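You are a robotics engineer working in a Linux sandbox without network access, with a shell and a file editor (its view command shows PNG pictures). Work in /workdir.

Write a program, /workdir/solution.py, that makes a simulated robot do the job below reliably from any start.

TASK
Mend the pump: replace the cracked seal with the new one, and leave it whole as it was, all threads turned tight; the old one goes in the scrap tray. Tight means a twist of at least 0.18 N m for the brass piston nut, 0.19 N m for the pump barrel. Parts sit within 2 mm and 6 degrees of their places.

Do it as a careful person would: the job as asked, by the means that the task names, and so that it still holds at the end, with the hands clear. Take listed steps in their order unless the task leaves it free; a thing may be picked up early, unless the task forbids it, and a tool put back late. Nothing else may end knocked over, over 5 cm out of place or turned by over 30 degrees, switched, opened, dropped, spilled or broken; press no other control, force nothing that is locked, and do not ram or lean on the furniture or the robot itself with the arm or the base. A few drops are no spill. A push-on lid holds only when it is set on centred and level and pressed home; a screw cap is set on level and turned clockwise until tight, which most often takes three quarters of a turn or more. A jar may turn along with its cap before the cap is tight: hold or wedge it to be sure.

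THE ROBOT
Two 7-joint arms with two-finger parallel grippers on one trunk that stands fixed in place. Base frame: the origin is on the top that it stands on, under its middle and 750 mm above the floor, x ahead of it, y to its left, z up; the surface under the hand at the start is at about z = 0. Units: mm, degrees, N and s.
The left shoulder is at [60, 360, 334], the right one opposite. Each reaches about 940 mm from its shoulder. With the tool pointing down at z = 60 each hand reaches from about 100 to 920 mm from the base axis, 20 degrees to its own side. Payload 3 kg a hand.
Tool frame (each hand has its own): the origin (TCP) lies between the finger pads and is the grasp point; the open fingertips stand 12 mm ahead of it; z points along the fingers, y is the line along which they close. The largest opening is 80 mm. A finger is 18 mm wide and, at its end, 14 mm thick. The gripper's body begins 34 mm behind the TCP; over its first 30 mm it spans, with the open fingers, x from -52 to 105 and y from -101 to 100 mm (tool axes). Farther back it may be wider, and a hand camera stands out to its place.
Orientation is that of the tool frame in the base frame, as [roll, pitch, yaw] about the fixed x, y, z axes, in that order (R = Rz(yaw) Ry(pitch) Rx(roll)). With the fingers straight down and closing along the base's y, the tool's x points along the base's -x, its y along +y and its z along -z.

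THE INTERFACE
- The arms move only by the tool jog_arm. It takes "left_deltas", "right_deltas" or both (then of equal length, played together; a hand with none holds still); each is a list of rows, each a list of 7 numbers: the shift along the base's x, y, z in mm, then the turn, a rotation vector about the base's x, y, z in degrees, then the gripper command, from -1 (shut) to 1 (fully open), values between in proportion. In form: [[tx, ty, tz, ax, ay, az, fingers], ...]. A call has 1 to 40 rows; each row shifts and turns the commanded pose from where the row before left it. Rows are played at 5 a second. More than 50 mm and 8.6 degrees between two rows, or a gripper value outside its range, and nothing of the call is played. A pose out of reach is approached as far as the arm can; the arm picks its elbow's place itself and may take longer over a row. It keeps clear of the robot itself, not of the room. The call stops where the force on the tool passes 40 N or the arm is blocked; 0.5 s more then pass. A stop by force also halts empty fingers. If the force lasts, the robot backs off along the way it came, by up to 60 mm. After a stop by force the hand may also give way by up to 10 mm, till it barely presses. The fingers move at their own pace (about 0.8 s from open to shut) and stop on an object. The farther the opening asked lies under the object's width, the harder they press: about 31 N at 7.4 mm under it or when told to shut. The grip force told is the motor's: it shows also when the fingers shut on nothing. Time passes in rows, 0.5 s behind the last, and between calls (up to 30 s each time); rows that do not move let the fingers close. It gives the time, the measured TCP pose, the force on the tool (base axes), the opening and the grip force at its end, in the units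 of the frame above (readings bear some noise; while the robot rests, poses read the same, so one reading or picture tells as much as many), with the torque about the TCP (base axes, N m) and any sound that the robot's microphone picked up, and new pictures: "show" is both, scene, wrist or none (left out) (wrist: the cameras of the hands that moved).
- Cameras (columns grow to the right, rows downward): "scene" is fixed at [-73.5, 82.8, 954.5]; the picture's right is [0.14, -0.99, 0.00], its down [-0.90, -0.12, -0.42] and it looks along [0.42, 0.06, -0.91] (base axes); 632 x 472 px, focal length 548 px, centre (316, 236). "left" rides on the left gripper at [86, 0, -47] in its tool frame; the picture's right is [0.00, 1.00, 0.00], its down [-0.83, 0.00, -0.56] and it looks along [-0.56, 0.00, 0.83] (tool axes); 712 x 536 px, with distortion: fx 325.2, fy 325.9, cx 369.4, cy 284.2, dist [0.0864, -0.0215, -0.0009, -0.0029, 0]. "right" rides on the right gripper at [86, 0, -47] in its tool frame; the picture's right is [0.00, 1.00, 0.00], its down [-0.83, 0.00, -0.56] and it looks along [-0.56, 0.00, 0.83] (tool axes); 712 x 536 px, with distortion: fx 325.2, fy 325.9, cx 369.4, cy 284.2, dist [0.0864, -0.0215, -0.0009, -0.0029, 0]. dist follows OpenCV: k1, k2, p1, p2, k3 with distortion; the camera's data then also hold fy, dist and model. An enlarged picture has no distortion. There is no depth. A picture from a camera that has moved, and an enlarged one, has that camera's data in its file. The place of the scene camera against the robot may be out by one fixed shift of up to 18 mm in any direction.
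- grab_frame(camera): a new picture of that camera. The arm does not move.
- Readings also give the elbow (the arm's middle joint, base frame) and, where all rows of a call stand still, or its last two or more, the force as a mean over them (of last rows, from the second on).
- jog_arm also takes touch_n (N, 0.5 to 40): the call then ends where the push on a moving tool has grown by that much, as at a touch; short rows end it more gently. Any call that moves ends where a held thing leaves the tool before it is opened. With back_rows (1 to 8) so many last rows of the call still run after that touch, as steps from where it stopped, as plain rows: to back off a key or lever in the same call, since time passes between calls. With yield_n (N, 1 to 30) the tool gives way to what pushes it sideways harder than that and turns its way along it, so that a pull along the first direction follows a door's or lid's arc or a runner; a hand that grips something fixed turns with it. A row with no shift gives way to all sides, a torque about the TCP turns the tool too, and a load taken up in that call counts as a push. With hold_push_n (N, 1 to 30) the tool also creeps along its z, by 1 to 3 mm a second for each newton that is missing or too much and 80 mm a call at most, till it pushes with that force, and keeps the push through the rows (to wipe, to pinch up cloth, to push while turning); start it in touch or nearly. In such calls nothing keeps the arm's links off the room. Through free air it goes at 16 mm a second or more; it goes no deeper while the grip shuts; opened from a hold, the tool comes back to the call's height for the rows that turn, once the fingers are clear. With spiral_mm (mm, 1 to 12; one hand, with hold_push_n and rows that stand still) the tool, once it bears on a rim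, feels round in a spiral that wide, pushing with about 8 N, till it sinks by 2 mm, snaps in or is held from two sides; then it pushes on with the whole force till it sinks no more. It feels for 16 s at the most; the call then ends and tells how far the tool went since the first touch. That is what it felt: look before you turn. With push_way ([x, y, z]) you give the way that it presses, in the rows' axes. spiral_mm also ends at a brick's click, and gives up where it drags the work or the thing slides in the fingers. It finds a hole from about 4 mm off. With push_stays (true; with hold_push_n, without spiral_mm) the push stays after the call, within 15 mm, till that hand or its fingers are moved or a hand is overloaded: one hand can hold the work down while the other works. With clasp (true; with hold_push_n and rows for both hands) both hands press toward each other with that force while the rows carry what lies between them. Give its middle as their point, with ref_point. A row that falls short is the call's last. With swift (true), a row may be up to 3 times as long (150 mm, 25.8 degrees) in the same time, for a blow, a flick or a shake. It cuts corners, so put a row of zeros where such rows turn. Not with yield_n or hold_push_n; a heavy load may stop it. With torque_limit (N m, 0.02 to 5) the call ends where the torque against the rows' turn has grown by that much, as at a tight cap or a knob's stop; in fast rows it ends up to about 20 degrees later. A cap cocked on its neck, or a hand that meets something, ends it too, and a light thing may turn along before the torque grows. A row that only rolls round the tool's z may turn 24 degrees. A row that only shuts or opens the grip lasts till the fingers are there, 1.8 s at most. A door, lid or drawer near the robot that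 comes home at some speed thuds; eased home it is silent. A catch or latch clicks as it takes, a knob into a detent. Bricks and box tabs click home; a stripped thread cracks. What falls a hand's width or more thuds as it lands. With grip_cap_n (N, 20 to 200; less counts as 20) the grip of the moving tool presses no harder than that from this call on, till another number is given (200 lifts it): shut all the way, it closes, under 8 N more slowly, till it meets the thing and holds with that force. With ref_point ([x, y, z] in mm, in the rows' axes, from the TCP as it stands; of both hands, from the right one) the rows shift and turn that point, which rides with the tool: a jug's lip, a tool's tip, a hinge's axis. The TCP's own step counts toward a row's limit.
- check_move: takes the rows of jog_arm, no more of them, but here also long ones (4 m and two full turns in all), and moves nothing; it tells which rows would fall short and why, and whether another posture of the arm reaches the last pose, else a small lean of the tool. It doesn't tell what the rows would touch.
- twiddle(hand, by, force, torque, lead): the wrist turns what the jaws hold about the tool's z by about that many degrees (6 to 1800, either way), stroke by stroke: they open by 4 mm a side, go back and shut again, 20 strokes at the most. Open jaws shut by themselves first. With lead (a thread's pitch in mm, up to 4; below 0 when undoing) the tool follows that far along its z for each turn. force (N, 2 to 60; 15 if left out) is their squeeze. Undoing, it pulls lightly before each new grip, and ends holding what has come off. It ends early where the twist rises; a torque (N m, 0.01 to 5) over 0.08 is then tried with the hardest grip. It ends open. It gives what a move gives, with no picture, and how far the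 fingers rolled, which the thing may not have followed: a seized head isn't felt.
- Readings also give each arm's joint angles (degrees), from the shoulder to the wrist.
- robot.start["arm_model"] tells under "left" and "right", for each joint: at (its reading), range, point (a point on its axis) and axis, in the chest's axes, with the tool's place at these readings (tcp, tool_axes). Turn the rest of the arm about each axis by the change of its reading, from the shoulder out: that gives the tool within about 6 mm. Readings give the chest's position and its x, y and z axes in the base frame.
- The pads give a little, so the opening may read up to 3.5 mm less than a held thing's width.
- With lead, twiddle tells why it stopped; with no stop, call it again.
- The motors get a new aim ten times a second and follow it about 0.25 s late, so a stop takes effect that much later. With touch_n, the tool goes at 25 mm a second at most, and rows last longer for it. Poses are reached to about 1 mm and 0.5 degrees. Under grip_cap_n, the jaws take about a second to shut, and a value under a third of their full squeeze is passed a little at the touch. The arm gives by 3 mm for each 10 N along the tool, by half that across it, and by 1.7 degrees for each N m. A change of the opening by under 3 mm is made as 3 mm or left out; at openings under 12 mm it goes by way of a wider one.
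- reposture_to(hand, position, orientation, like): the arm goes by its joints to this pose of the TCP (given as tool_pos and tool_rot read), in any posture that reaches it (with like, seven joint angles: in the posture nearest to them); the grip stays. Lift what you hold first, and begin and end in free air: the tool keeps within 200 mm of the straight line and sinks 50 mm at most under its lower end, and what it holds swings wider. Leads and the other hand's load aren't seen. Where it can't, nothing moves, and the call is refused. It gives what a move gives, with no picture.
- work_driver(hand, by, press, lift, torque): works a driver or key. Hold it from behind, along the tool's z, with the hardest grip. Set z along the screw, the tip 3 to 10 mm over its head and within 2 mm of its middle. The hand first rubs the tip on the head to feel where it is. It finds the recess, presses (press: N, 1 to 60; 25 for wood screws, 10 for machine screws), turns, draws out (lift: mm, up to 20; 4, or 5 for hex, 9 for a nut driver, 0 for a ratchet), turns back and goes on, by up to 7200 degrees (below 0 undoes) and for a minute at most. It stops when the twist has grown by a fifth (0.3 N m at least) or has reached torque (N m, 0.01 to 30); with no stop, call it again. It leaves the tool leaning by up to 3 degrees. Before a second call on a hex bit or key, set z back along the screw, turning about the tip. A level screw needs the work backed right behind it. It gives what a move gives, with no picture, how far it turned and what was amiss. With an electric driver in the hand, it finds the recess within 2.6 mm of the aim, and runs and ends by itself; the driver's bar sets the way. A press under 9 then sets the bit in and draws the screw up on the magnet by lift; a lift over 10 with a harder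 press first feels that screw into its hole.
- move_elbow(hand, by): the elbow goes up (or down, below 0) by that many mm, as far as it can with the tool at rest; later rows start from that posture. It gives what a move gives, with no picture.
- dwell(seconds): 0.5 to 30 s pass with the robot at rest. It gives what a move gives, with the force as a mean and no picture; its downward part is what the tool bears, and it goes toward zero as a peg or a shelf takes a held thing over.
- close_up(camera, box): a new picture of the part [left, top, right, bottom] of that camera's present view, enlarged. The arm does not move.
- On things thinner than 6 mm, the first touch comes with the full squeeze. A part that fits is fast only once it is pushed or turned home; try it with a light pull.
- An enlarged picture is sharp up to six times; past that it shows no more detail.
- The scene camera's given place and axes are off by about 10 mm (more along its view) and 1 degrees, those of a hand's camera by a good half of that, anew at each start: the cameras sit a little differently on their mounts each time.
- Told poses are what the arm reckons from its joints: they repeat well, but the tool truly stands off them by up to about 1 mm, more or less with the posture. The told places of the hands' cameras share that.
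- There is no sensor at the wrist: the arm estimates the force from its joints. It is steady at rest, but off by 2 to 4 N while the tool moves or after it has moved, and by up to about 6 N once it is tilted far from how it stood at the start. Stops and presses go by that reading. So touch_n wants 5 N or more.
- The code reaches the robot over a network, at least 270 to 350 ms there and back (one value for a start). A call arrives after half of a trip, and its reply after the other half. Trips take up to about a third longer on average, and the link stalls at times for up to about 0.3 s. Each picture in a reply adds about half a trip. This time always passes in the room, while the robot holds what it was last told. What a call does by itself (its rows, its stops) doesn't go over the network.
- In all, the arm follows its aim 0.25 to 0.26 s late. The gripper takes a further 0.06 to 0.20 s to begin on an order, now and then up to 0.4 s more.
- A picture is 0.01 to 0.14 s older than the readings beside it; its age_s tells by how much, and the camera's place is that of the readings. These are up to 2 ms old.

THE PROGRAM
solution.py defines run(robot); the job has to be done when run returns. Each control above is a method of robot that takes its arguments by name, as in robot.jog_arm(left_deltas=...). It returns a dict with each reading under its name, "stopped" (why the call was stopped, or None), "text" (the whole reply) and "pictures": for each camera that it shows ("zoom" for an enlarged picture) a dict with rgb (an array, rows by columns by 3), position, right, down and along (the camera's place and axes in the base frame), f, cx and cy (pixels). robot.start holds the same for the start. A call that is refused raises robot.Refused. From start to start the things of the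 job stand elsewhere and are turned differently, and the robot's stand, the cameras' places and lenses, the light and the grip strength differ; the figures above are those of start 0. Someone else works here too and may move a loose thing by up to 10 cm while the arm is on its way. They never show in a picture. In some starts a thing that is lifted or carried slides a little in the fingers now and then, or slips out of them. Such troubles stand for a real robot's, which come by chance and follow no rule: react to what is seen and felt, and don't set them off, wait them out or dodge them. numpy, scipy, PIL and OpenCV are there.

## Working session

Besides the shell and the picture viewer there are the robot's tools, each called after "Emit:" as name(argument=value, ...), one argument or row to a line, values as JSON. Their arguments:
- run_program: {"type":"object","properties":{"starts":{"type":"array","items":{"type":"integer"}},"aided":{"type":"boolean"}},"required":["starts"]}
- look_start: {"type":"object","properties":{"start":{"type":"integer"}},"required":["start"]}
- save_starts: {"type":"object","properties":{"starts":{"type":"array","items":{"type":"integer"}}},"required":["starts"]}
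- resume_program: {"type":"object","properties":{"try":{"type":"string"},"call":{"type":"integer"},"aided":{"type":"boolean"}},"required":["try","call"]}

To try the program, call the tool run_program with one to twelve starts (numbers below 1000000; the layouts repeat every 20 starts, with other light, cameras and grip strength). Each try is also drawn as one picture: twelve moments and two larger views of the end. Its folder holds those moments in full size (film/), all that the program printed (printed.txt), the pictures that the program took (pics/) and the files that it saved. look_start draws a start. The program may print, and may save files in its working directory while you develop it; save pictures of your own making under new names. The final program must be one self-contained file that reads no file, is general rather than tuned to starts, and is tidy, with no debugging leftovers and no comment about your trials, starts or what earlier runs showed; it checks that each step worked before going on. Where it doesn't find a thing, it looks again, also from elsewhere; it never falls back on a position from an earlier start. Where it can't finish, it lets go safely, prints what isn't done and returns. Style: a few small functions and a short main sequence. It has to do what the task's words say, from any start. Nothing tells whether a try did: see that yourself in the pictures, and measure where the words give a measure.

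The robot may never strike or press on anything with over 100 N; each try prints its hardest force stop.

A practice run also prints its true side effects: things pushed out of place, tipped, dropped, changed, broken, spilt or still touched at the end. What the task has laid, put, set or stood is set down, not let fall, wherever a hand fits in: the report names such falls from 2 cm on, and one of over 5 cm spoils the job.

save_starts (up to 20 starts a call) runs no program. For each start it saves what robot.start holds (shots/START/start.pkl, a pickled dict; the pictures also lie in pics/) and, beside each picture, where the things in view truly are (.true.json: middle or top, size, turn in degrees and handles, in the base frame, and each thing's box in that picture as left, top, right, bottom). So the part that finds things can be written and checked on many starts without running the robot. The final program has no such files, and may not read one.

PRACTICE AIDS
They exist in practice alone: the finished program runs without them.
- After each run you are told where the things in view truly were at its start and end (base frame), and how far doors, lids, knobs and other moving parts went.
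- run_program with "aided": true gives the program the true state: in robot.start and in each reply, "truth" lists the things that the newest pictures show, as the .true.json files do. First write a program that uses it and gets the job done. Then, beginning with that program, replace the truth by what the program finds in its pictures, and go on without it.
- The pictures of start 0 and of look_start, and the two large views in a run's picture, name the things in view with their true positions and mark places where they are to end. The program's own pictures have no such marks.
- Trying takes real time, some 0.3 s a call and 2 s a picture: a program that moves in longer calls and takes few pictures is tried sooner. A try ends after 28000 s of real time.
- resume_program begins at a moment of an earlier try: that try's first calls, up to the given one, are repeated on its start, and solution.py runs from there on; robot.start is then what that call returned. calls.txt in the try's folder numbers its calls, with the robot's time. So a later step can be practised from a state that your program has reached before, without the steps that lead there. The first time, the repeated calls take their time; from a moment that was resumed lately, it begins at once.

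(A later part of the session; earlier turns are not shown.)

```bash
cd /workdir; grep -v "check:\|stops so far: ., the hardest at 45 N$" runs/014_start14/log.txt | cut -c1-190 | sed -e 's/stroke (nut \[.*None/stroke/' | sed -n 33,215p | grep -v "^.\{12,20\}\(free_spot\|set_down\|let_go\|take \|locate\|check_hold\)"
```

```text
 132.8 #73  PRINT Once more: stopped in row 24 (left hand): the force on the tool passed its limit at 45 N (the readings are from after the stop); the commanded pose is now the measured one
 132.8 #73  recover ()
 140.2 #78     fit barrel guess [155.  -42.1  29.5] Seen([155.1 -41.6  33.8] axis [0.0, 0.0, 1.0] q0.98) err [ 0.1 -1.6 -1.2] tilt 0 yaw -100.0
 140.2 #78  unscrew (barrel)
 140.2 #78   take_stand (barrel)
 154.7 #102   take_stand  -> ([155.  -41.7 117. ] -261.72 -1.72) | at Pose([154.4 -41.5 117.6] -106 -0) w 64.0 0.1 q [ 64   3  12 154  -1  23 -28]
 161.9 #104   stroke (barrel [155.  -41.7 117. ] -261.72 -1.72) -> None | at Pose([154.8 -41.2 117.4] -2 0) w 50.8 35.9 q [ 62   3  15 154  -2  23  76]
 171.3 #107   stroke (barrel [155.  -41.7 117. ] -261.72 -1.72) -> None | at Pose([154.6 -41.2 117.5] -2 -0) w 50.5 36.5 q [ 55   3  21 154  -3  23  77]
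 172.4 #108   lift (Hold(barrel [ 0.  0. 82.] 0.0))
 179.8 #111   stance (Hold(barrel [ 0.  0. 82.] 0.0) [261.  60.   0.]) -> Pose([261.  60.  82.] -7 0) | at Pose([155.2 -41.1 209.8] -2 -0) w 50.5 36.3 q [ 62 -12  15 152   5  40  71]
 179.8 #111   carry ([261.  60.   0.])
 179.8 #112    stance (Hold(barrel [ 0.  0. 82.] 0.0) [261.  60.   0.]) -> Pose([261.  60.  82.] -7 0) | at Pose([155.2 -41.1 209.8] -2 -0) w 50.5 36.3 q [ 62 -12  15 152   5  40  71]
 182.8 #114       fit barrel guess [261.4  59.9 127.8] Seen([261.3  59.2 126.3] axis [0.01, 0.0, 1.0] q0.94) err [ 0.8 -0.6 -1.7] tilt 1 yaw 52.0
 182.8 #114   lower ([261.  60.   0.] 6.00)
 189.6 #118       >> stops so far: 1, the hardest at 45 N | stopped in row 6 (left hand): the force on the tool changed by as much as was asked; the commanded pose now lies on the row's line
 189.6 #118   lower  -> -0.53 | at Pose([260.9  59.2  83. ] -7 -0) w 50.5 36.2 q [ 52   4   4 163  -1  14  49]
 193.4 #120  PRINT Done: take off the barrel
 193.4 #120  ==== STEP 2 take_off (nut)
 196.0 #123     fit nut guess [154.9 -40.1  90. ] Seen([154.6 -41.2  89.7] axis [0.0, 0.0, 1.0] q0.69) err [-0.4 -1.2 -0.3] tilt 0 yaw -90.0
 196.0 #123  unscrew (nut)
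 196.0 #123   take_stand (nut)
 211.2 #147   take_stand  -> ([155.  -41.7 115. ] -261.72 -1.72) | at Pose([154.9 -41.9 115.7] -2 0) w 38.6 0.1 q [ 58   3  18 154  -2  23  76]
 219.6 #149   stroke | at Pose([155.4 -40.8 115.5] -1 -0) w 24.4 36.4 q [ 53   3  23 154  -4  23  78]
 230.4 #152   stroke | at Pose([154.1 -40.7 119.5] -3 0) w 23.4 36.1 q [ 49   3  27 154  -3  24  76]
 240.2 #155   stroke | at Pose([153.  -40.9 118.5] -1 -0) w 23.4 36.2 q [ 48   3  29 154  -4  24  78]
 250.2 #158   stroke | at Pose([153.1 -40.8 118.7] -2 0) w 23.4 36.0 q [ 46   3  30 154  -3  24  77]
 260.4 #161   stroke | at Pose([155.7 -40.7 119.1] -2 -0) w 23.4 36.5 q [ 45   3  31 154  -4  23  77]
 270.5 #164   stroke | at Pose([155.7 -40.9 117.9] -1 0) w 23.4 36.1 q [ 44   3  31 154  -4  23  78]
 279.4 #167       >> stops so far: 2, the hardest at 45 N | stopped in row 24 (left hand): the force on the tool passed its limit at 45 N (the readings are from after the stop); the commande
 279.4 #167  PRINT Once more: stopped in row 24 (left hand): the force on the tool passed its limit at 45 N (the readings are from after the stop); the commanded pose is now the measured one
 279.4 #167  recover ()
 285.8 #172     fit nut guess [154.6 -41.2  89.7] Seen([155.5 -41.1  93.7] axis [0.0, 0.0, 1.0] q0.90) err [ 0.5 -1.1 -0.3] tilt 0 yaw -76.0
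 285.8 #172  unscrew (nut)
 285.8 #172   take_stand (nut)
 300.9 #196   take_stand  -> ([155.  -41.7 115. ] -261.72 -1.72) | at Pose([155.5 -41.7 115.9] -119 0) w 38.3 0.1 q [ 36   4  39 154  -7  23 -37]
 308.2 #198   stroke | at Pose([154.7 -40.8 115.8] -2 0) w 23.4 35.6 q [ 45   4  31 154  -5  23  78]
 318.5 #201   stroke | at Pose([155.  -40.9 118.7] -2 0) w 23.4 35.7 q [ 44   3  32 154  -4  23  78]
 328.4 #204   stroke | at Pose([154.4 -41.2 119. ] -2 0) w 23.4 36.2 q [ 44   3  32 154  -4  24  78]
 338.3 #207   stroke | at Pose([153.5 -41.2 117. ] -2 -0) w 23.4 36.1 q [ 44   3  32 154  -5  23  79]
 348.1 #210   stroke | at Pose([153.2 -41.1 117.8] -2 0) w 23.4 35.6 q [ 44   3  32 154  -4  24  78]
 357.7 #213   stroke | at Pose([156.1 -41.2 118.2] -2 -0) w 23.8 35.8 q [ 43   3  32 154  -5  24  78]
 367.5 #216   stroke | at Pose([160.7 -41.7 120.9] -2 -1) w 23.8 36.0 q [ 43   3  32 154  -6  23  78]
 377.1 #219   stroke | at Pose([157.4 -40.7 114.4] -2 0) w 25.1 36.2 q [ 43   4  32 154  -5  22  78]
 387.0 #222   stroke | at Pose([153.2 -41.2 117.1] -2 -0) w 23.4 36.2 q [ 44   3  32 154  -4  23  78]
 396.9 #225   stroke | at Pose([153.6 -41.  118.4] -2 -0) w 23.4 36.0 q [ 44   3  32 154  -5  24  79]
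 407.0 #228   stroke | at Pose([154.4 -41.1 118. ] -2 0) w 23.8 35.5 q [ 44   3  32 154  -4  23  78]
 416.7 #231   stroke | at Pose([155.  -41.2 118.6] -2 -0) w 23.4 36.0 q [ 44   3  32 154  -5  23  78]
 425.3 #234       >> stops so far: 3, the hardest at 45 N | stopped in row 22 (left hand): the force on the tool passed its limit at 42 N (the readings are from after the stop); the commande
 425.3 #234  PRINT Once more: stopped in row 22 (left hand): the force on the tool passed its limit at 42 N (the readings are from after the stop); the commanded pose is now the measured one
 425.3 #234  recover ()
 431.6 #239     fit nut guess [155.5 -41.1  93.7] Seen([157.1 -40.6  97.2] axis [0.0, 0.0, 1.0] q0.88) err [ 2.1 -0.6  1.2] tilt 0 yaw 70.0
 431.6 #239  unscrew (nut)
 431.6 #239   take_stand (nut)
 446.9 #263   take_stand  -> ([155.  -41.7 115. ] -261.72 -1.72) | at Pose([155.  -41.4 114.5] -145 0) w 38.0 0.1 q [ 30   5  45 154  -9  23 -61]
 453.7 #265   stroke | at Pose([154.9 -40.9 115. ] -2 -0) w 24.4 36.6 q [ 43   4  33 154  -6  23  79]
 454.8 #266   lift (Hold(nut [ 0.  0. 19.] 0.0))
 458.9 #269   stance (Hold(nut [ 0.  0. 19.] 0.0) [ 105. -180.    0.]) -> Pose([ 105. -180.   19.] -49 0) | at Pose([154.8 -40.8 151.2] -2 -0) w 24.4 36.2 q [ 43  -4  34 154   4  29  72]
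 458.9 #269   carry ([ 105. -180.    0.])
 458.9 #270    stance (Hold(nut [ 0.  0. 19.] 0.0) [ 105. -180.    0.]) -> Pose([ 105. -180.   19.] -49 0) | at Pose([154.8 -40.8 151.2] -2 -0) w 24.4 36.2 q [ 43  -4  34 154   4  29  72]
 462.6 #272       fit nut guess [ 105.3 -181.   130.2] Seen([ 107.2 -183.5  128.4] axis [-0.02, 0.02, 1.0] q0.70) err [ 1.  -2.2 -1.6] tilt 1 yaw -79.0
 462.6 #272   lower ([ 105. -180.    0.] 6.00)
 467.7 #274       >> stops so far: 3, the hardest at 45 N | stopped in row 6 (left hand): the force on the tool changed by as much as was asked; the commanded pose now lies on the row's line
 467.7 #274   lower  -> -1.55 | at Pose([ 102.8 -178.3   19.2] -49 0) w 24.4 36.0 q [ 59  36  23 125 -33  25  60]
 471.7 #276  PRINT Done: take off the nut
 471.7 #276  ==== STEP 3 scrap (cracked seal)
 474.8 #279      fit cracked seal guess [154.9 -40.1  87. ] Seen([155.3 -41.9  86.7] axis [0.0, 0.0, 1.0] q0.85) err [ 0.3 -0.9 -0.3] tilt 0 yaw -92.0
 474.8 #280   stance (Hold(cracked seal [ 0.   0.  14.5] 0.0) [155.  -41.7  86.7]) -> Pose([155.  -41.7 101.2] -54 0) | at Pose([154.4 -39.8 170.3] -54 -0) w 38.3 0.0 q [ 39  -8  39 154   9 
 474.8 #281   stance (Hold(cracked seal [ 0.   0.  14.5] 0.0) [ 224.8 -225.8    4. ]) -> Pose([ 224.8 -225.8   18.5] -116 0) | at Pose([154.4 -39.8 170.3] -54 -0) w 38.3 0.0 q [ 39  -8  39 1
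 474.8 #281   reach_round (Hold(cracked seal [ 0.   0.  14.5] 0.0))
 474.8 #282    stance (Hold(cracked seal [ 0.   0.  14.5] 0.0) [155.  -41.7  86.7]) -> Pose([155.  -41.7 101.2] -54 0) | at Pose([154.4 -39.8 170.3] -54 -0) w 38.3 0.0 q [ 39  -8  39 154   9
 480.1 #285      fit cracked seal guess [155.3 -41.9  86.7] Seen([155.3 -42.   86.5] axis [0.0, 0.0, 1.0] q0.83) err [ 0.3 -1.  -0.5] tilt 0 yaw -92.0
 484.1 #286   reach_round  -> Pose([155.  -41.7 101. ] -54 0) | at Pose([155.  -41.8 100.6] -54 0) w 58.4 0.1 q [ 38   8  36 154 -12  21  32]
 484.1 #286   lift (Hold(cracked seal [ 0.   0.  14.5] 0.0))
 488.4 #288  carry ([ 224.8 -225.8    4. ])
 488.4 #289   stance (Hold(cracked seal [ 0.   0.  14.5] 0.0) [ 224.8 -225.8    4. ]) -> Pose([ 224.8 -225.8   18.5] -116 0) | at Pose([154.8 -41.5 122.9] -54 0) w 43.9 36.2 q [ 37   2  39 1
 491.9 #291      fit cracked seal guess [ 224.7 -226.3  135.8] Seen([ 224.9 -226.7  135.9] axis [0.0, 0.0, 1.0] q0.86) err [-0.  -1.6 -1.1] tilt 0 yaw -155.0
 491.9 #292  look_for_tray () -> True | at Pose([ 224.7 -226.3  150.3] -116 0) w 43.9 35.8 q [ 38  30  38 113 -25  45 -26]
 491.9 #292   carry ([ 224.6 -229.1    4. ])
 491.9 #293    stance (Hold(cracked seal [-0.2  0.  14.4] 0.0) [ 224.6 -229.1    4. ]) -> Pose([ 224.7 -228.9   18.4] -116 0) | at Pose([ 224.7 -226.3  150.3] -116 0) w 43.9 35.8 q [ 38  30 
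 495.3 #295       fit cracked seal guess [ 225.1 -229.5  135. ] Seen([ 225.2 -229.7  135.6] axis [0.0, 0.0, 1.0] q0.85) err [ 0.3 -1.7 -1.4] tilt 0 yaw -155.0
 495.3 #295   lower ([ 224.6 -229.1    4. ] 10.00)
 499.9 #297       >> stops so far: 3, the hardest at 45 N | stopped in row 5 (left hand): the force on the tool changed by as much as was asked; the commanded pose now lies on the row's line
 499.9 #297   lower  -> -0.42 | at Pose([ 225.7 -228.8   17.4] -116 0) w 43.9 35.9 q [ 46  45  28 109 -36  34 -19]
 506.5 #302     fit cracked seal guess [ 224.6 -229.1    4. ] Seen([ 225.4 -229.3    4.9] axis [0.0, 0.0, 1.0] q0.93) err [ 0.4 -1.3  0.9] tilt 0 yaw -155.0
 506.5 #303  look_for_tray () -> True | at Pose([ 224.5 -228.   170.1] -116 -0) w 57.8 0.1 q [ 38  28  39 113 -24  47 -26]
 506.5 #303  PRINT Done: lay the cracked seal in the tray
 506.5 #303  ==== STEP 4 mount (new seal)
 514.1 #310      fit new seal guess [  23.4 -214.4    2. ] Seen([  17.5 -214.9   -2.1] axis [0.0, 0.0, 1.0] q0.95) err [-3.5 -1.9 -2.1] tilt 0 yaw 24.0
 514.1 #331   stance (Hold(new seal [ 0.   0.  14.5] 0.0) [  17.5 -214.9   -2.1]) -> None | at Pose([338.9 165.4 399.7] -116 0) w 57.8 0.1 q [ 18 -41  14 145   9  76 -90]
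 528.6 #354   stance (Hold(new seal [ 0.   0.  14.5] 0.0) [  17.5 -214.9   -2.1]) -> None | at Pose([ 289.9 -200.5  400.2] 90 0) w 79.9 0.3 q [ 27 -53   6 152   4  80 -60]
 528.6 #354   bring_nearer (new seal)
 528.6 #375    stance (Hold(new seal [ 0.   0.  14.5] 0.0) [  17.5 -214.9   -2.1]) -> None | at Pose([ 289.9 -200.5  400.2] 90 0) w 79.9 0.3 q [ 27 -53   6 152   4  80 -60]
 550.3 #398    stance (Hold(new seal [ 0.   0.  14.5] 0.0) [  17.5 -214.9   -2.1]) -> None | at Pose([290.2 200.9 399.5] -90 0) w 57.8 0.0 q [  9 -56  19 152  15  83 -72]
 550.3 #410    stance (Hold(new seal [-5.6  0.  15.5] 20.0) [  17.5 -214.9   -2.1]) -> None | at Pose([290.2 200.9 399.5] -90 0) w 57.8 0.0 q [  9 -56  19 152  15  83 -72]
 568.9 #427    stance (Hold(new seal [-5.6  0.  15.5] 20.0) [  17.5 -214.9   -2.1]) -> None | at Pose([ 289.8 -199.8  400.4] 90 0) w 79.9 0.0 q [ 27 -53   6 152   4  80 -60]
 568.9 #442    stance (Hold(new seal [-10.3   0.   14.7] 35.0) [  17.5 -214.9   -2.1]) -> None | at Pose([ 289.8 -199.8  400.4] 90 0) w 79.9 0.0 q [ 27 -53   6 152   4  80 -60]
 585.9 #456    stance (Hold(new seal [-10.3   0.   14.7] 35.0) [  17.5 -214.9   -2.1]) -> None | at Pose([289.8 199.6 398.8] -90 1) w 57.8 0.1 q [  9 -56  19 152  16  83 -72]
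 585.9 #458    stance (Hold(new seal [-13.4   0.   13.4] 45.0) [  17.5 -214.9   -2.1]) -> None | at Pose([289.8 199.6 398.8] -90 1) w 57.8 0.1 q [  9 -56  19 152  16  83 -72]
 597.0 #461    stance (Hold(new seal [-13.4   0.   13.4] 45.0) [  17.5 -214.9   -2.1]) -> Pose([  17.5 -214.9   16.9] 70 45) | at Pose([ 290.8 -199.7  400.5] 90 0) w 79.9 0.0 q [ 26 -52   7 
 597.0 #461     stance (Hold(new seal [-13.4   0.   13.4] 45.0) [264. -57.   0.]) -> None | at Pose([ 290.8 -199.7  400.5] 90 0) w 79.9 0.0 q [ 26 -52   7 152   5  80 -61]
 597.0 #461     stance (Hold(new seal [-13.4   0.   13.4] 45.0) [246. -21.   0.]) -> None | at Pose([ 290.8 -199.7  400.5] 90 0) w 79.9 0.0 q [ 26 -52   7 152   5  80 -61]
 597.0 #461     stance (Hold(new seal [-13.4   0.   13.4] 45.0) [261. -99.   0.]) -> None | at Pose([ 290.8 -199.7  400.5] 90 0) w 79.9 0.0 q [ 26 -52   7 152   5  80 -61]
 597.0 #461     stance (Hold(new seal [-13.4   0.   13.4] 45.0) [285. -12.   0.]) -> None | at Pose([ 290.8 -199.7  400.5] 90 0) w 79.9 0.0 q [ 26 -52   7 152   5  80 -61]
 597.0 #462     stance (Hold(new seal [-13.4   0.   13.4] 45.0) [378. 195.   0.]) -> Pose([378. 195.  19.] 141 45) | at Pose([ 290.8 -199.7  400.5] 90 0) w 79.9 0.0 q [ 26 -52   7 152   5  8
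 597.0 #462    reach_round (Hold(new seal [-13.4   0.   13.4] 45.0))
 597.0 #463     stance (Hold(new seal [-13.4   0.   13.4] 45.0) [  17.5 -214.9   -2.1]) -> Pose([  17.5 -214.9   16.9] 70 45) | at Pose([ 290.8 -199.7  400.5] 90 0) w 79.9 0.0 q [ 26 -52   7
 604.4 #466       fit new seal guess [  17.5 -214.9   -2.1] Seen([  20.8 -213.5   -0.3] axis [0.0, 0.0, 1.0] q0.93) err [-0.2 -0.5 -0.3] tilt 0 yaw 24.0
 610.7 #469    reach_round  -> Pose([  20.8 -213.5   18.7] 70 45) | at Pose([  21.2 -213.7   18.2] 70 45) w 58.1 0.1 q [ 32  26  44 168 -16  40  27]
 610.7 #469    lift (Hold(new seal [-13.4   0.   13.4] 45.0))
 614.5 #471     carry ([378. 195.   0.])
 614.5 #472      stance (Hold(new seal [-13.4   0.   13.4] 45.0) [378. 195.   0.]) -> Pose([378. 195.  19.] 141 45) | at Pose([  20.6 -213.9   29.5] 70 45) w 43.9 35.9 q [ 28  23  49 169 -13
 620.2 #474         fit new seal guess [377.9 195.3 132. ] Seen([377.4 195.5 132.8] axis [-0.03, -0.01, 1.0] q0.88) err [ 0.2 -0.6 -0.2] tilt 1 yaw 95.0
 620.2 #474     lower ([378. 195.   0.] 6.00)
 627.0 #478         >> stops so far: 3, the hardest at 45 N | stopped in row 5 (right hand): the force on the tool changed by as much as was asked; the commanded pose now lies on the row's l
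 627.0 #478     lower  -> 0.31 | at Pose([378.5 195.6  18.5] 141 45) w 43.9 35.9 q [ 58  55  16  86 -59  73 -36]
 635.0 #483       fit new seal guess [378. 195.   0.] Seen([377.8 194.4   1.6] axis [0.0, 0.0, 1.0] q0.96) err [ 1.8 -1.6  1.6] tilt 0 yaw 95.0
 635.0 #483    stance (Hold(new seal [ 0.   0.  14.5] 0.0) [377.8 194.4   1.6]) -> None | at Pose([378.5 195.3 281. ] 141 -0) w 57.8 0.0 q [ 30  22  35 102 -14  60 -72]
 643.9 #486    stance (Hold(new seal [ 0.   0.  14.5] 0.0) [377.8 194.4   1.6]) -> Pose([377.8 194.4  16.1] -96 0) | at Pose([289.8 199.5 399.7] -90 0) w 57.8 0.0 q [  8 -56  20 152  16  83 
 643.9 #487    stance (Hold(new seal [ 0.   0.  14.5] 0.0) [154.9 -40.1  87. ]) -> Pose([154.9 -40.1 101.5] -93 0) | at Pose([289.8 199.5 399.7] -90 0) w 57.8 0.0 q [  8 -56  20 152  16  83 
 643.9 #487    reach_round (Hold(new seal [ 0.   0.  14.5] 0.0))
 643.9 #488     stance (Hold(new seal [ 0.   0.  14.5] 0.0) [377.8 194.4   1.6]) -> Pose([377.8 194.4  16.1] -96 0) | at Pose([289.8 199.5 399.7] -90 0) w 57.8 0.0 q [  8 -56  20 152  16  83
 649.5 #491       fit new seal guess [377.8 194.4   1.6] Seen([377.  195.1  -0.3] axis [0.0, 0.0, 1.0] q0.97) err [ 1.  -0.9 -0.3] tilt 0 yaw 95.0
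 655.6 #494    reach_round  -> Pose([377.  195.1  14.2] -96 0) | at Pose([376.8 195.7  13.5] -95 -0) w 57.8 0.0 q [ 14  20   4 158 -40   2 -38]
 655.6 #494    lift (Hold(new seal [ 0.   0.  14.5] 0.0))
 658.9 #496  carry ([155.  -41.7  87. ])
 658.9 #497   stance (Hold(new seal [ 0.   0.  14.5] 0.0) [155.  -41.7  87. ]) -> Pose([155.  -41.7 101.5] -2 0) | at Pose([377.1 195.6  25.4] -95 -0) w 43.6 36.1 q [ 10  18   9 159 -37   4 
 663.8 #499      fit new seal guess [154.2 -43.3 134.9] Seen([155.  -43.6 134.9] axis [0.01, 0.0, 1.0] q0.91) err [ 1.1 -1.6 -1.1] tilt 0 yaw -172.0
 663.8 #499  lower ([155.  -41.7  87. ] 103)
 669.9 #503      >> stops so far: 3, the hardest at 45 N | stopped in row 5 (left hand): the force on the tool changed by as much as was asked; the commanded pose now lies on the row's line,
 669.9 #503  lower  -> 13.09 | at Pose([154.  -41.5 114.6] -2 0) w 43.6 36.0 q [-18 -26 103 151  50  34  40]
 678.0 #504     >> the left tool went since the first touch: [0.9, 0.7, -0.3] | stops so far: 3, the hardest at 45 N | stopped in row 2 (left hand): it sank and bears again, or is held from 
 679.3 #505      >> stops so far: 3, the hardest at 45 N | stopped in row 2 (left hand): the force on the tool changed by as much as was asked; the commanded pose now lies on the row's line,
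 679.3 #505  lower_on ([155.  -41.7  87. ]) -> -1.11 | at Pose([155.8 -40.4 100.4] -2 0) w 43.6 35.8 q [-23 -26 108 150  52  32  38]
 685.1 #510     fit new seal guess [155.  -41.7  87. ] Seen([155.7 -41.3  86.9] axis [0.0, 0.0, 1.0] q0.89) err [-0.3 -1.3 -0.1] tilt 0 yaw -171.0
 685.1 #510  PRINT Done: put on the new seal
 685.1 #510  ==== STEP 5 mount (nut)
 691.6 #518      fit nut guess [ 245.3 -178.6    2. ] Seen([ 233.6 -171.6    2. ] axis [0.0, 0.0, 1.0] q0.31) 
 698.9 #521      fit nut guess [ 105. -180.    0.] Seen([ 104.3 -175.2    2.7] axis [0.0, 0.0, 1.0] q0.96) err [0.3 2.8 2.7] tilt 0 yaw -79.0
 698.9 #542   stance (Hold(nut [ 0.  0. 25.] 0.0) [ 104.3 -175.2    2.7]) -> None | at Pose([338.9 165.6 399.5] -142 -0) w 57.8 0.1 q [  34  -40    0  145    0   75 -107]
 713.0 #565   stance (Hold(nut [ 0.  0. 25.] 0.0) [ 104.3 -175.2    2.7]) -> None | at Pose([ 290.1 -199.9  399.4] 90 0) w 57.8 0.0 q [  8 -56  20 152  16  83 -73]
 713.0 #565   bring_nearer (nut)
 713.0 #586    stance (Hold(nut [ 0.  0. 25.] 0.0) [ 104.3 -175.2    2.7]) -> None | at Pose([ 290.1 -199.9  399.4] 90 0) w 57.8 0.0 q [  8 -56  20 152  16  83 -73]
 735.7 #607    stance (Hold(nut [ 0.  0. 25.] 0.0) [ 104.3 -175.2    2.7]) -> Pose([ 104.3 -175.2   27.7] -101 0) | at Pose([291.  200.  399.5] -90 1) w 57.8 0.1 q [ 18 -54  13 152  10  81 -
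 735.7 #608     stance (Hold(nut [ 0.  0. 25.] 0.0) [264. -57.   0.]) -> Pose([264. -57.  25.] -132 0) | at Pose([291.  200.  399.5] -90 1) w 57.8 0.1 q [ 18 -54  13 152  10  81 -66]
 735.7 #608    reach_round (Hold(nut [ 0.  0. 25.] 0.0))
 735.7 #627     stance (Hold(nut [ 0.  0. 25.] 0.0) [ 104.3 -175.2    2.7]) -> Pose([ 104.3 -175.2   27.7] -101 0) | at Pose([291.  200.  399.5] -90 1) w 57.8 0.1 q [ 18 -54  13 152  10  81 
```

```bash
cd /workdir; grep "stroke" runs/014_start1/log.txt | sed -e 's/stroke (\(nut\|barrel\) \[.*None/stroke/' | head -24; grep "stroke" runs/014_start2/log.txt | sed -e 's/stroke (\(nut\|barrel\) \[.*None/stroke/' | head -30; sed -n 56,66p runs/014_start14/calls.txt; grep "fix" runs/014_start14/log.txt | cut -c1-250;  sed -n 3,22p runs/014_start14/log.txt | cut -c1-200
```

```text
  86.5 #60   stroke | at Pose([355.  110.3 118.1] 243 -0) w 50.8 26.5 q [  56   20    2  126   -2   33 -184]
  96.3 #63   stroke | at Pose([355.  110.4 120.8] 243 0) w 50.4 26.2 q [  56   20    2  126   -1   33 -184]
 106.1 #66   stroke | at Pose([354.9 110.3 121. ] 243 -0) w 51.0 27.5 q [  55   20    3  126   -2   34 -184]
 116.3 #69   stroke | at Pose([354.9 110.2 121.1] 243 -0) w 50.2 26.8 q [  55   20    3  126   -2   34 -183]
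 126.2 #72   stroke | at Pose([354.5 110.5 120.2] 243 0) w 51.0 27.0 q [  54   20    4  126   -2   33 -183]
 171.6 #112   stroke | at Pose([354.8 109.8 115.2] 243 -0) w 23.5 26.8 q [  54   21    4  126   -3   33 -183]
 181.6 #115   stroke | at Pose([354.8 110.  119.4] 243 0) w 23.5 27.0 q [  54   20    4  126   -3   33 -184]
 191.2 #118   stroke | at Pose([354.4 109.4 118.6] 243 0) w 23.5 26.7 q [  53   20    5  127   -3   33 -183]
 201.5 #121   stroke | at Pose([354.2 109.  118.7] 243 -0) w 23.5 27.1 q [  51   20    7  126   -4   34 -182]
 211.7 #124   stroke | at Pose([353.7 108.1 118.7] 242 0) w 23.5 26.6 q [  50   20    8  127   -5   33 -181]
 221.6 #127   stroke | at Pose([354.7 110.2 117.9] 242 -0) w 23.5 27.0 q [  50   21    8  126   -5   34 -181]
 231.6 #130   stroke | at Pose([354.5 109.9 118.4] 243 -0) w 23.5 26.9 q [  49   21    9  126   -6   34 -181]
 241.4 #133   stroke | at Pose([355.2 110.7 118.7] 244 -0) w 23.5 27.1 q [  47   21   10  126   -7   34 -181]
 251.0 #136   stroke | at Pose([354.9 110.  119.8] 243 0) w 23.5 26.9 q [  47   21   11  126   -7   34 -180]
 260.9 #139   stroke | at Pose([355.6 111.2 119.8] 243 -0) w 23.5 27.1 q [  45   21   12  126   -8   34 -180]
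 271.4 #142   stroke | at Pose([355.9 111.6 117.6] 244 1) w 24.4 27.2 q [  45   21   13  126   -8   32 -180]
 406.5 #253   stroke | at Pose([354.8 110.  113.9] -18 0) w 24.4 26.9 q [ 76  22 -18 126  13  33  67]
 416.8 #257   stroke | at Pose([354.8 109.9 113.9] -17 0) w 24.1 27.5 q [ 77  22 -19 126  13  34  66]
 427.0 #261   stroke | at Pose([353.9 110.4 114. ] -17 0) w 24.8 27.4 q [ 78  22 -19 126  13  34  66]
 437.4 #265   stroke | at Pose([353.5 110.6 113.4] -17 0) w 24.6 26.5 q [ 76  22 -18 126  12  33  66]
 448.7 #269   stroke | at Pose([355.8 110.1 113.5] -17 0) w 23.5 26.6 q [ 76  22 -18 126  12  33  66]
 478.2 #299   stroke | at Pose([354.5 110.4 114.1] -17 -0) w 23.5 27.0 q [ 76  22 -17 126  12  33  67]
 488.4 #303   stroke | at Pose([353.8 110.5 113.7] -17 0) w 23.5 27.4 q [ 76  22 -18 126  12  33  67]
 517.6 #333   stroke | at Pose([354.  110.5 114.3] -17 -0) w 23.5 26.8 q [ 78  22 -19 126  13  33  66]
  81.9 #60   stroke | at Pose([105.2  10.2 117.4] 255 -0) w 51.1 34.2 q [ 101   -2  -18  161   -2   21 -171]
  89.8 #63   stroke | at Pose([105.1  10.2 120.6] 255 -0) w 50.1 34.2 q [  91   -3   -8  161   -1   22 -171]
  97.3 #66   stroke | at Pose([105.1  10.4 121.1] 255 0) w 50.6 34.6 q [  83   -3    0  161    0   22 -172]
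 105.0 #69   stroke | at Pose([105.3  10.5 121.4] 255 -0) w 50.6 34.5 q [  77   -3    7  161    1   22 -173]
 112.6 #72   stroke | at Pose([105.1  10.4 120.8] 255 0) w 49.9 34.0 q [  72   -3   12  161    2   21 -173]
 120.5 #75   stroke | at Pose([105.2  10.7 121.3] 255 -0) w 51.1 34.0 q [  68   -3   15  161    3   22 -174]
 128.1 #78   stroke | at Pose([105.4  11.3 121.1] 254 0) w 50.6 34.0 q [  66   -3   18  161    3   22 -174]
 135.9 #81   stroke | at Pose([105.3  10.3 121.1] 255 1) w 50.6 34.1 q [  64   -3   20  162    2   21 -173]
 225.0 #251   stroke | at Pose([105.1  10.6 115.2] 255 -0) w 24.6 34.2 q [  59   -2   25  161    2   21 -174]
 232.6 #254   stroke | at Pose([105.1  10.4 118.9] 255 0) w 23.5 34.3 q [  57   -3   26  161    3   21 -174]
 240.3 #257   stroke | at Pose([105.2  10.8 119.4] 256 0) w 23.5 34.1 q [  57   -3   27  161    4   21 -176]
 248.2 #260   stroke | at Pose([105.6  11.3 119.1] 255 0) w 23.5 34.0 q [  57   -3   27  161    4   22 -174]
 255.7 #263   stroke | at Pose([105.6  11.6 119.2] 255 0) w 23.5 34.2 q [  56   -3   28  161    3   21 -174]
 263.3 #266   stroke | at Pose([105.8  12.2 118.8] 255 1) w 23.5 34.0 q [  56   -3   28  161    3   21 -174]
 271.0 #269   stroke | at Pose([105.6  12.1 118.2] 255 0) w 23.5 34.4 q [  55   -2   28  161    3   21 -175]
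 278.7 #272   stroke | at Pose([105.5  11.9 119.1] 255 1) w 23.5 34.1 q [  55   -3   28  161    3   21 -174]
 286.5 #275   stroke | at Pose([105.5  11.6 117.8] 255 0) w 23.7 33.8 q [  55   -2   28  161    3   21 -174]
 294.3 #278   stroke | at Pose([105.4  11.6 118.2] 255 0) w 23.5 33.8 q [  55   -3   28  161    4   21 -175]
 302.1 #281   stroke | at Pose([105.6  12.2 117.6] 255 1) w 23.7 34.2 q [  55   -2   29  161    3   20 -174]
 310.0 #284   stroke | at Pose([105.6  12.1 118.5] 255 0) w 23.7 34.6 q [  55   -3   29  161    3   21 -174]
 317.6 #287   stroke | at Pose([105.7  12.3 117.8] 255 0) w 23.5 34.2 q [  55   -2   29  161    3   21 -174]
 325.6 #290   stroke | at Pose([105.7  12.  117.7] 255 0) w 23.7 34.0 q [  55   -2   29  161    4   21 -174]
 333.3 #293   stroke | at Pose([105.7  12.1 117.7] 255 0) w 23.7 33.9 q [  55   -2   29  161    3   21 -174]
 341.5 #296   stroke | at Pose([105.6  11.9 118.5] 255 0) w 23.5 34.7 q [  55   -3   29  161    3   21 -174]
 349.3 #299   stroke | at Pose([105.2  10.1 118.5] 255 0) w 23.5 34.6 q [  55   -3   29  161    4   21 -174]
56 79.7 s check_move
57 81.1 s jog_arm
58 82.6 s jog_arm
59 85.7 s jog_arm
60 87.0 s jog_arm
61 93.1 s jog_arm
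62 94.1 s jog_arm
63 95.9 s jog_arm
64 103.0 s jog_arm
65 104.0 s jog_arm
66 106.2 s jog_arm
  59.2 #30  fix [(array([ 1.9, -0.8, -3.9,  0.1,  0.2,  0.1]), array([155. , -41.7,  30. ])), (array([ 7.2, -3.6,  8.6, -0.1, -0.3, -0.1]), array([154.9, -40.1,  30. ]))] main left
  12.7 #6     fit barrel guess [150.3 -47.7  30. ] Seen([154.4 -40.5  30. ] axis [0.0, 0.0, 1.0] q0.98) err [-0.6 -0.5  0. ] tilt 0 yaw -90.0
  26.9 #12     fit barrel guess [154.4 -40.5  30. ] Seen([153.5 -39.5  27.8] axis [0.0, 0.0, 1.0] q0.96) err [-1.5  0.5 -2.2] tilt 0 yaw -90.0
  26.9 #12     fit barrel guess [154.4 -40.5  30. ] Seen([153.4 -38.9  27. ] axis [0.0, 0.0, 1.0] q0.96) err [-1.6  1.1 -3. ] tilt 0 yaw -90.0
  26.9 #12     fit barrel guess [154.4 -40.5  30. ] Seen([156.7 -44.5  26.7] axis [0.0, 0.0, 1.0] q0.99) err [ 1.7 -4.5 -3.3] tilt 0 yaw -90.0
  26.9 #12     fit barrel guess [155.  -41.7  30. ] Seen([155.1 -41.8  30.6] axis [0.0, 0.0, 1.0] q0.96) err [ 0.1 -1.8  0.6] tilt 0 yaw -90.0
  26.9 #12     fit barrel guess [155.  -41.7  30. ] Seen([155.  -41.4  29.9] axis [0.0, 0.0, 1.0] q0.97) err [-0.  -1.4 -0.1] tilt 0 yaw -90.0
  26.9 #12     fit barrel guess [155.  -41.7  30. ] Seen([155.2 -41.9  29.5] axis [0.0, 0.0, 1.0] q0.99) err [ 0.2 -1.9 -0.5] tilt 0 yaw -90.0
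  32.5 #14  calibrate (right)
  39.5 #19     fit barrel guess [156.4 -28.2  30. ] Seen([162.4 -36.8  30. ] axis [0.0, 0.0, 1.0] q0.87) err [7.4 3.2 0. ] tilt 0 yaw -90.0
  53.2 #25     fit barrel guess [162.4 -36.8  30. ] Seen([152.1 -31.9  39.4] axis [0.0, 0.0, 1.0] q0.97) err [-2.9  8.1  9.4] tilt 0 yaw -90.0
  53.2 #25     fit barrel guess [162.4 -36.8  30. ] Seen([152.6 -32.4  39.2] axis [0.0, 0.0, 1.0] q0.99) err [-2.4  7.6  9.2] tilt 0 yaw -90.0
  53.2 #25     fit barrel guess [162.4 -36.8  30. ] Seen([157.3 -47.8  38.9] axis [0.0, 0.0, 1.0] q0.97) err [ 2.3 -7.8  8.9] tilt 0 yaw -90.0
  53.2 #25     fit barrel guess [154.8 -40.1  30. ] Seen([155.2 -40.   30.7] axis [0.0, 0.0, 1.0] q0.99) err [0.2 0.  0.7] tilt 0 yaw -90.0
  53.2 #25     fit barrel guess [154.8 -40.1  30. ] Seen([155.2 -40.2  30.2] axis [0.0, 0.0, 1.0] q0.99) err [ 0.2 -0.2  0.2] tilt 0 yaw -90.0
  53.2 #25     fit barrel guess [154.8 -40.1  30. ] Seen([154.7 -40.1  30. ] axis [0.0, 0.0, 1.0] q0.99) err [-0.3 -0.1  0. ] tilt 0 yaw -90.0
  59.2 #28  look_for_tray () -> True | at Pose([ 289.8 -199.9  400.3] 90 0) w 79.9 0.1 q [ 29 -53   4 152   4  80 -59]
  59.2 #30    fit new seal guess [  22.9 -214.8    2. ] Seen([  23.4 -214.4    2. ] axis [0.0, 0.0, 1.0] q0.98) err [ 2.4 -1.4  2. ] tilt 0 yaw 24.0
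  59.2 #30  fix [(array([ 1.9, -0.8, -3.9,  0.1,  0.2,  0.1]), array([155. , -41.7,  30. ])), (array([ 7.2, -3.6,  8.6, -0.1, -0.3, -0.1]), array([154.9, -40.1,  30. ]))] main left
  59.2 #30  PRINT Done: find the pump, the tray and the new seal
  59.2 #30  ==== STEP 1 take_off (barrel)
```

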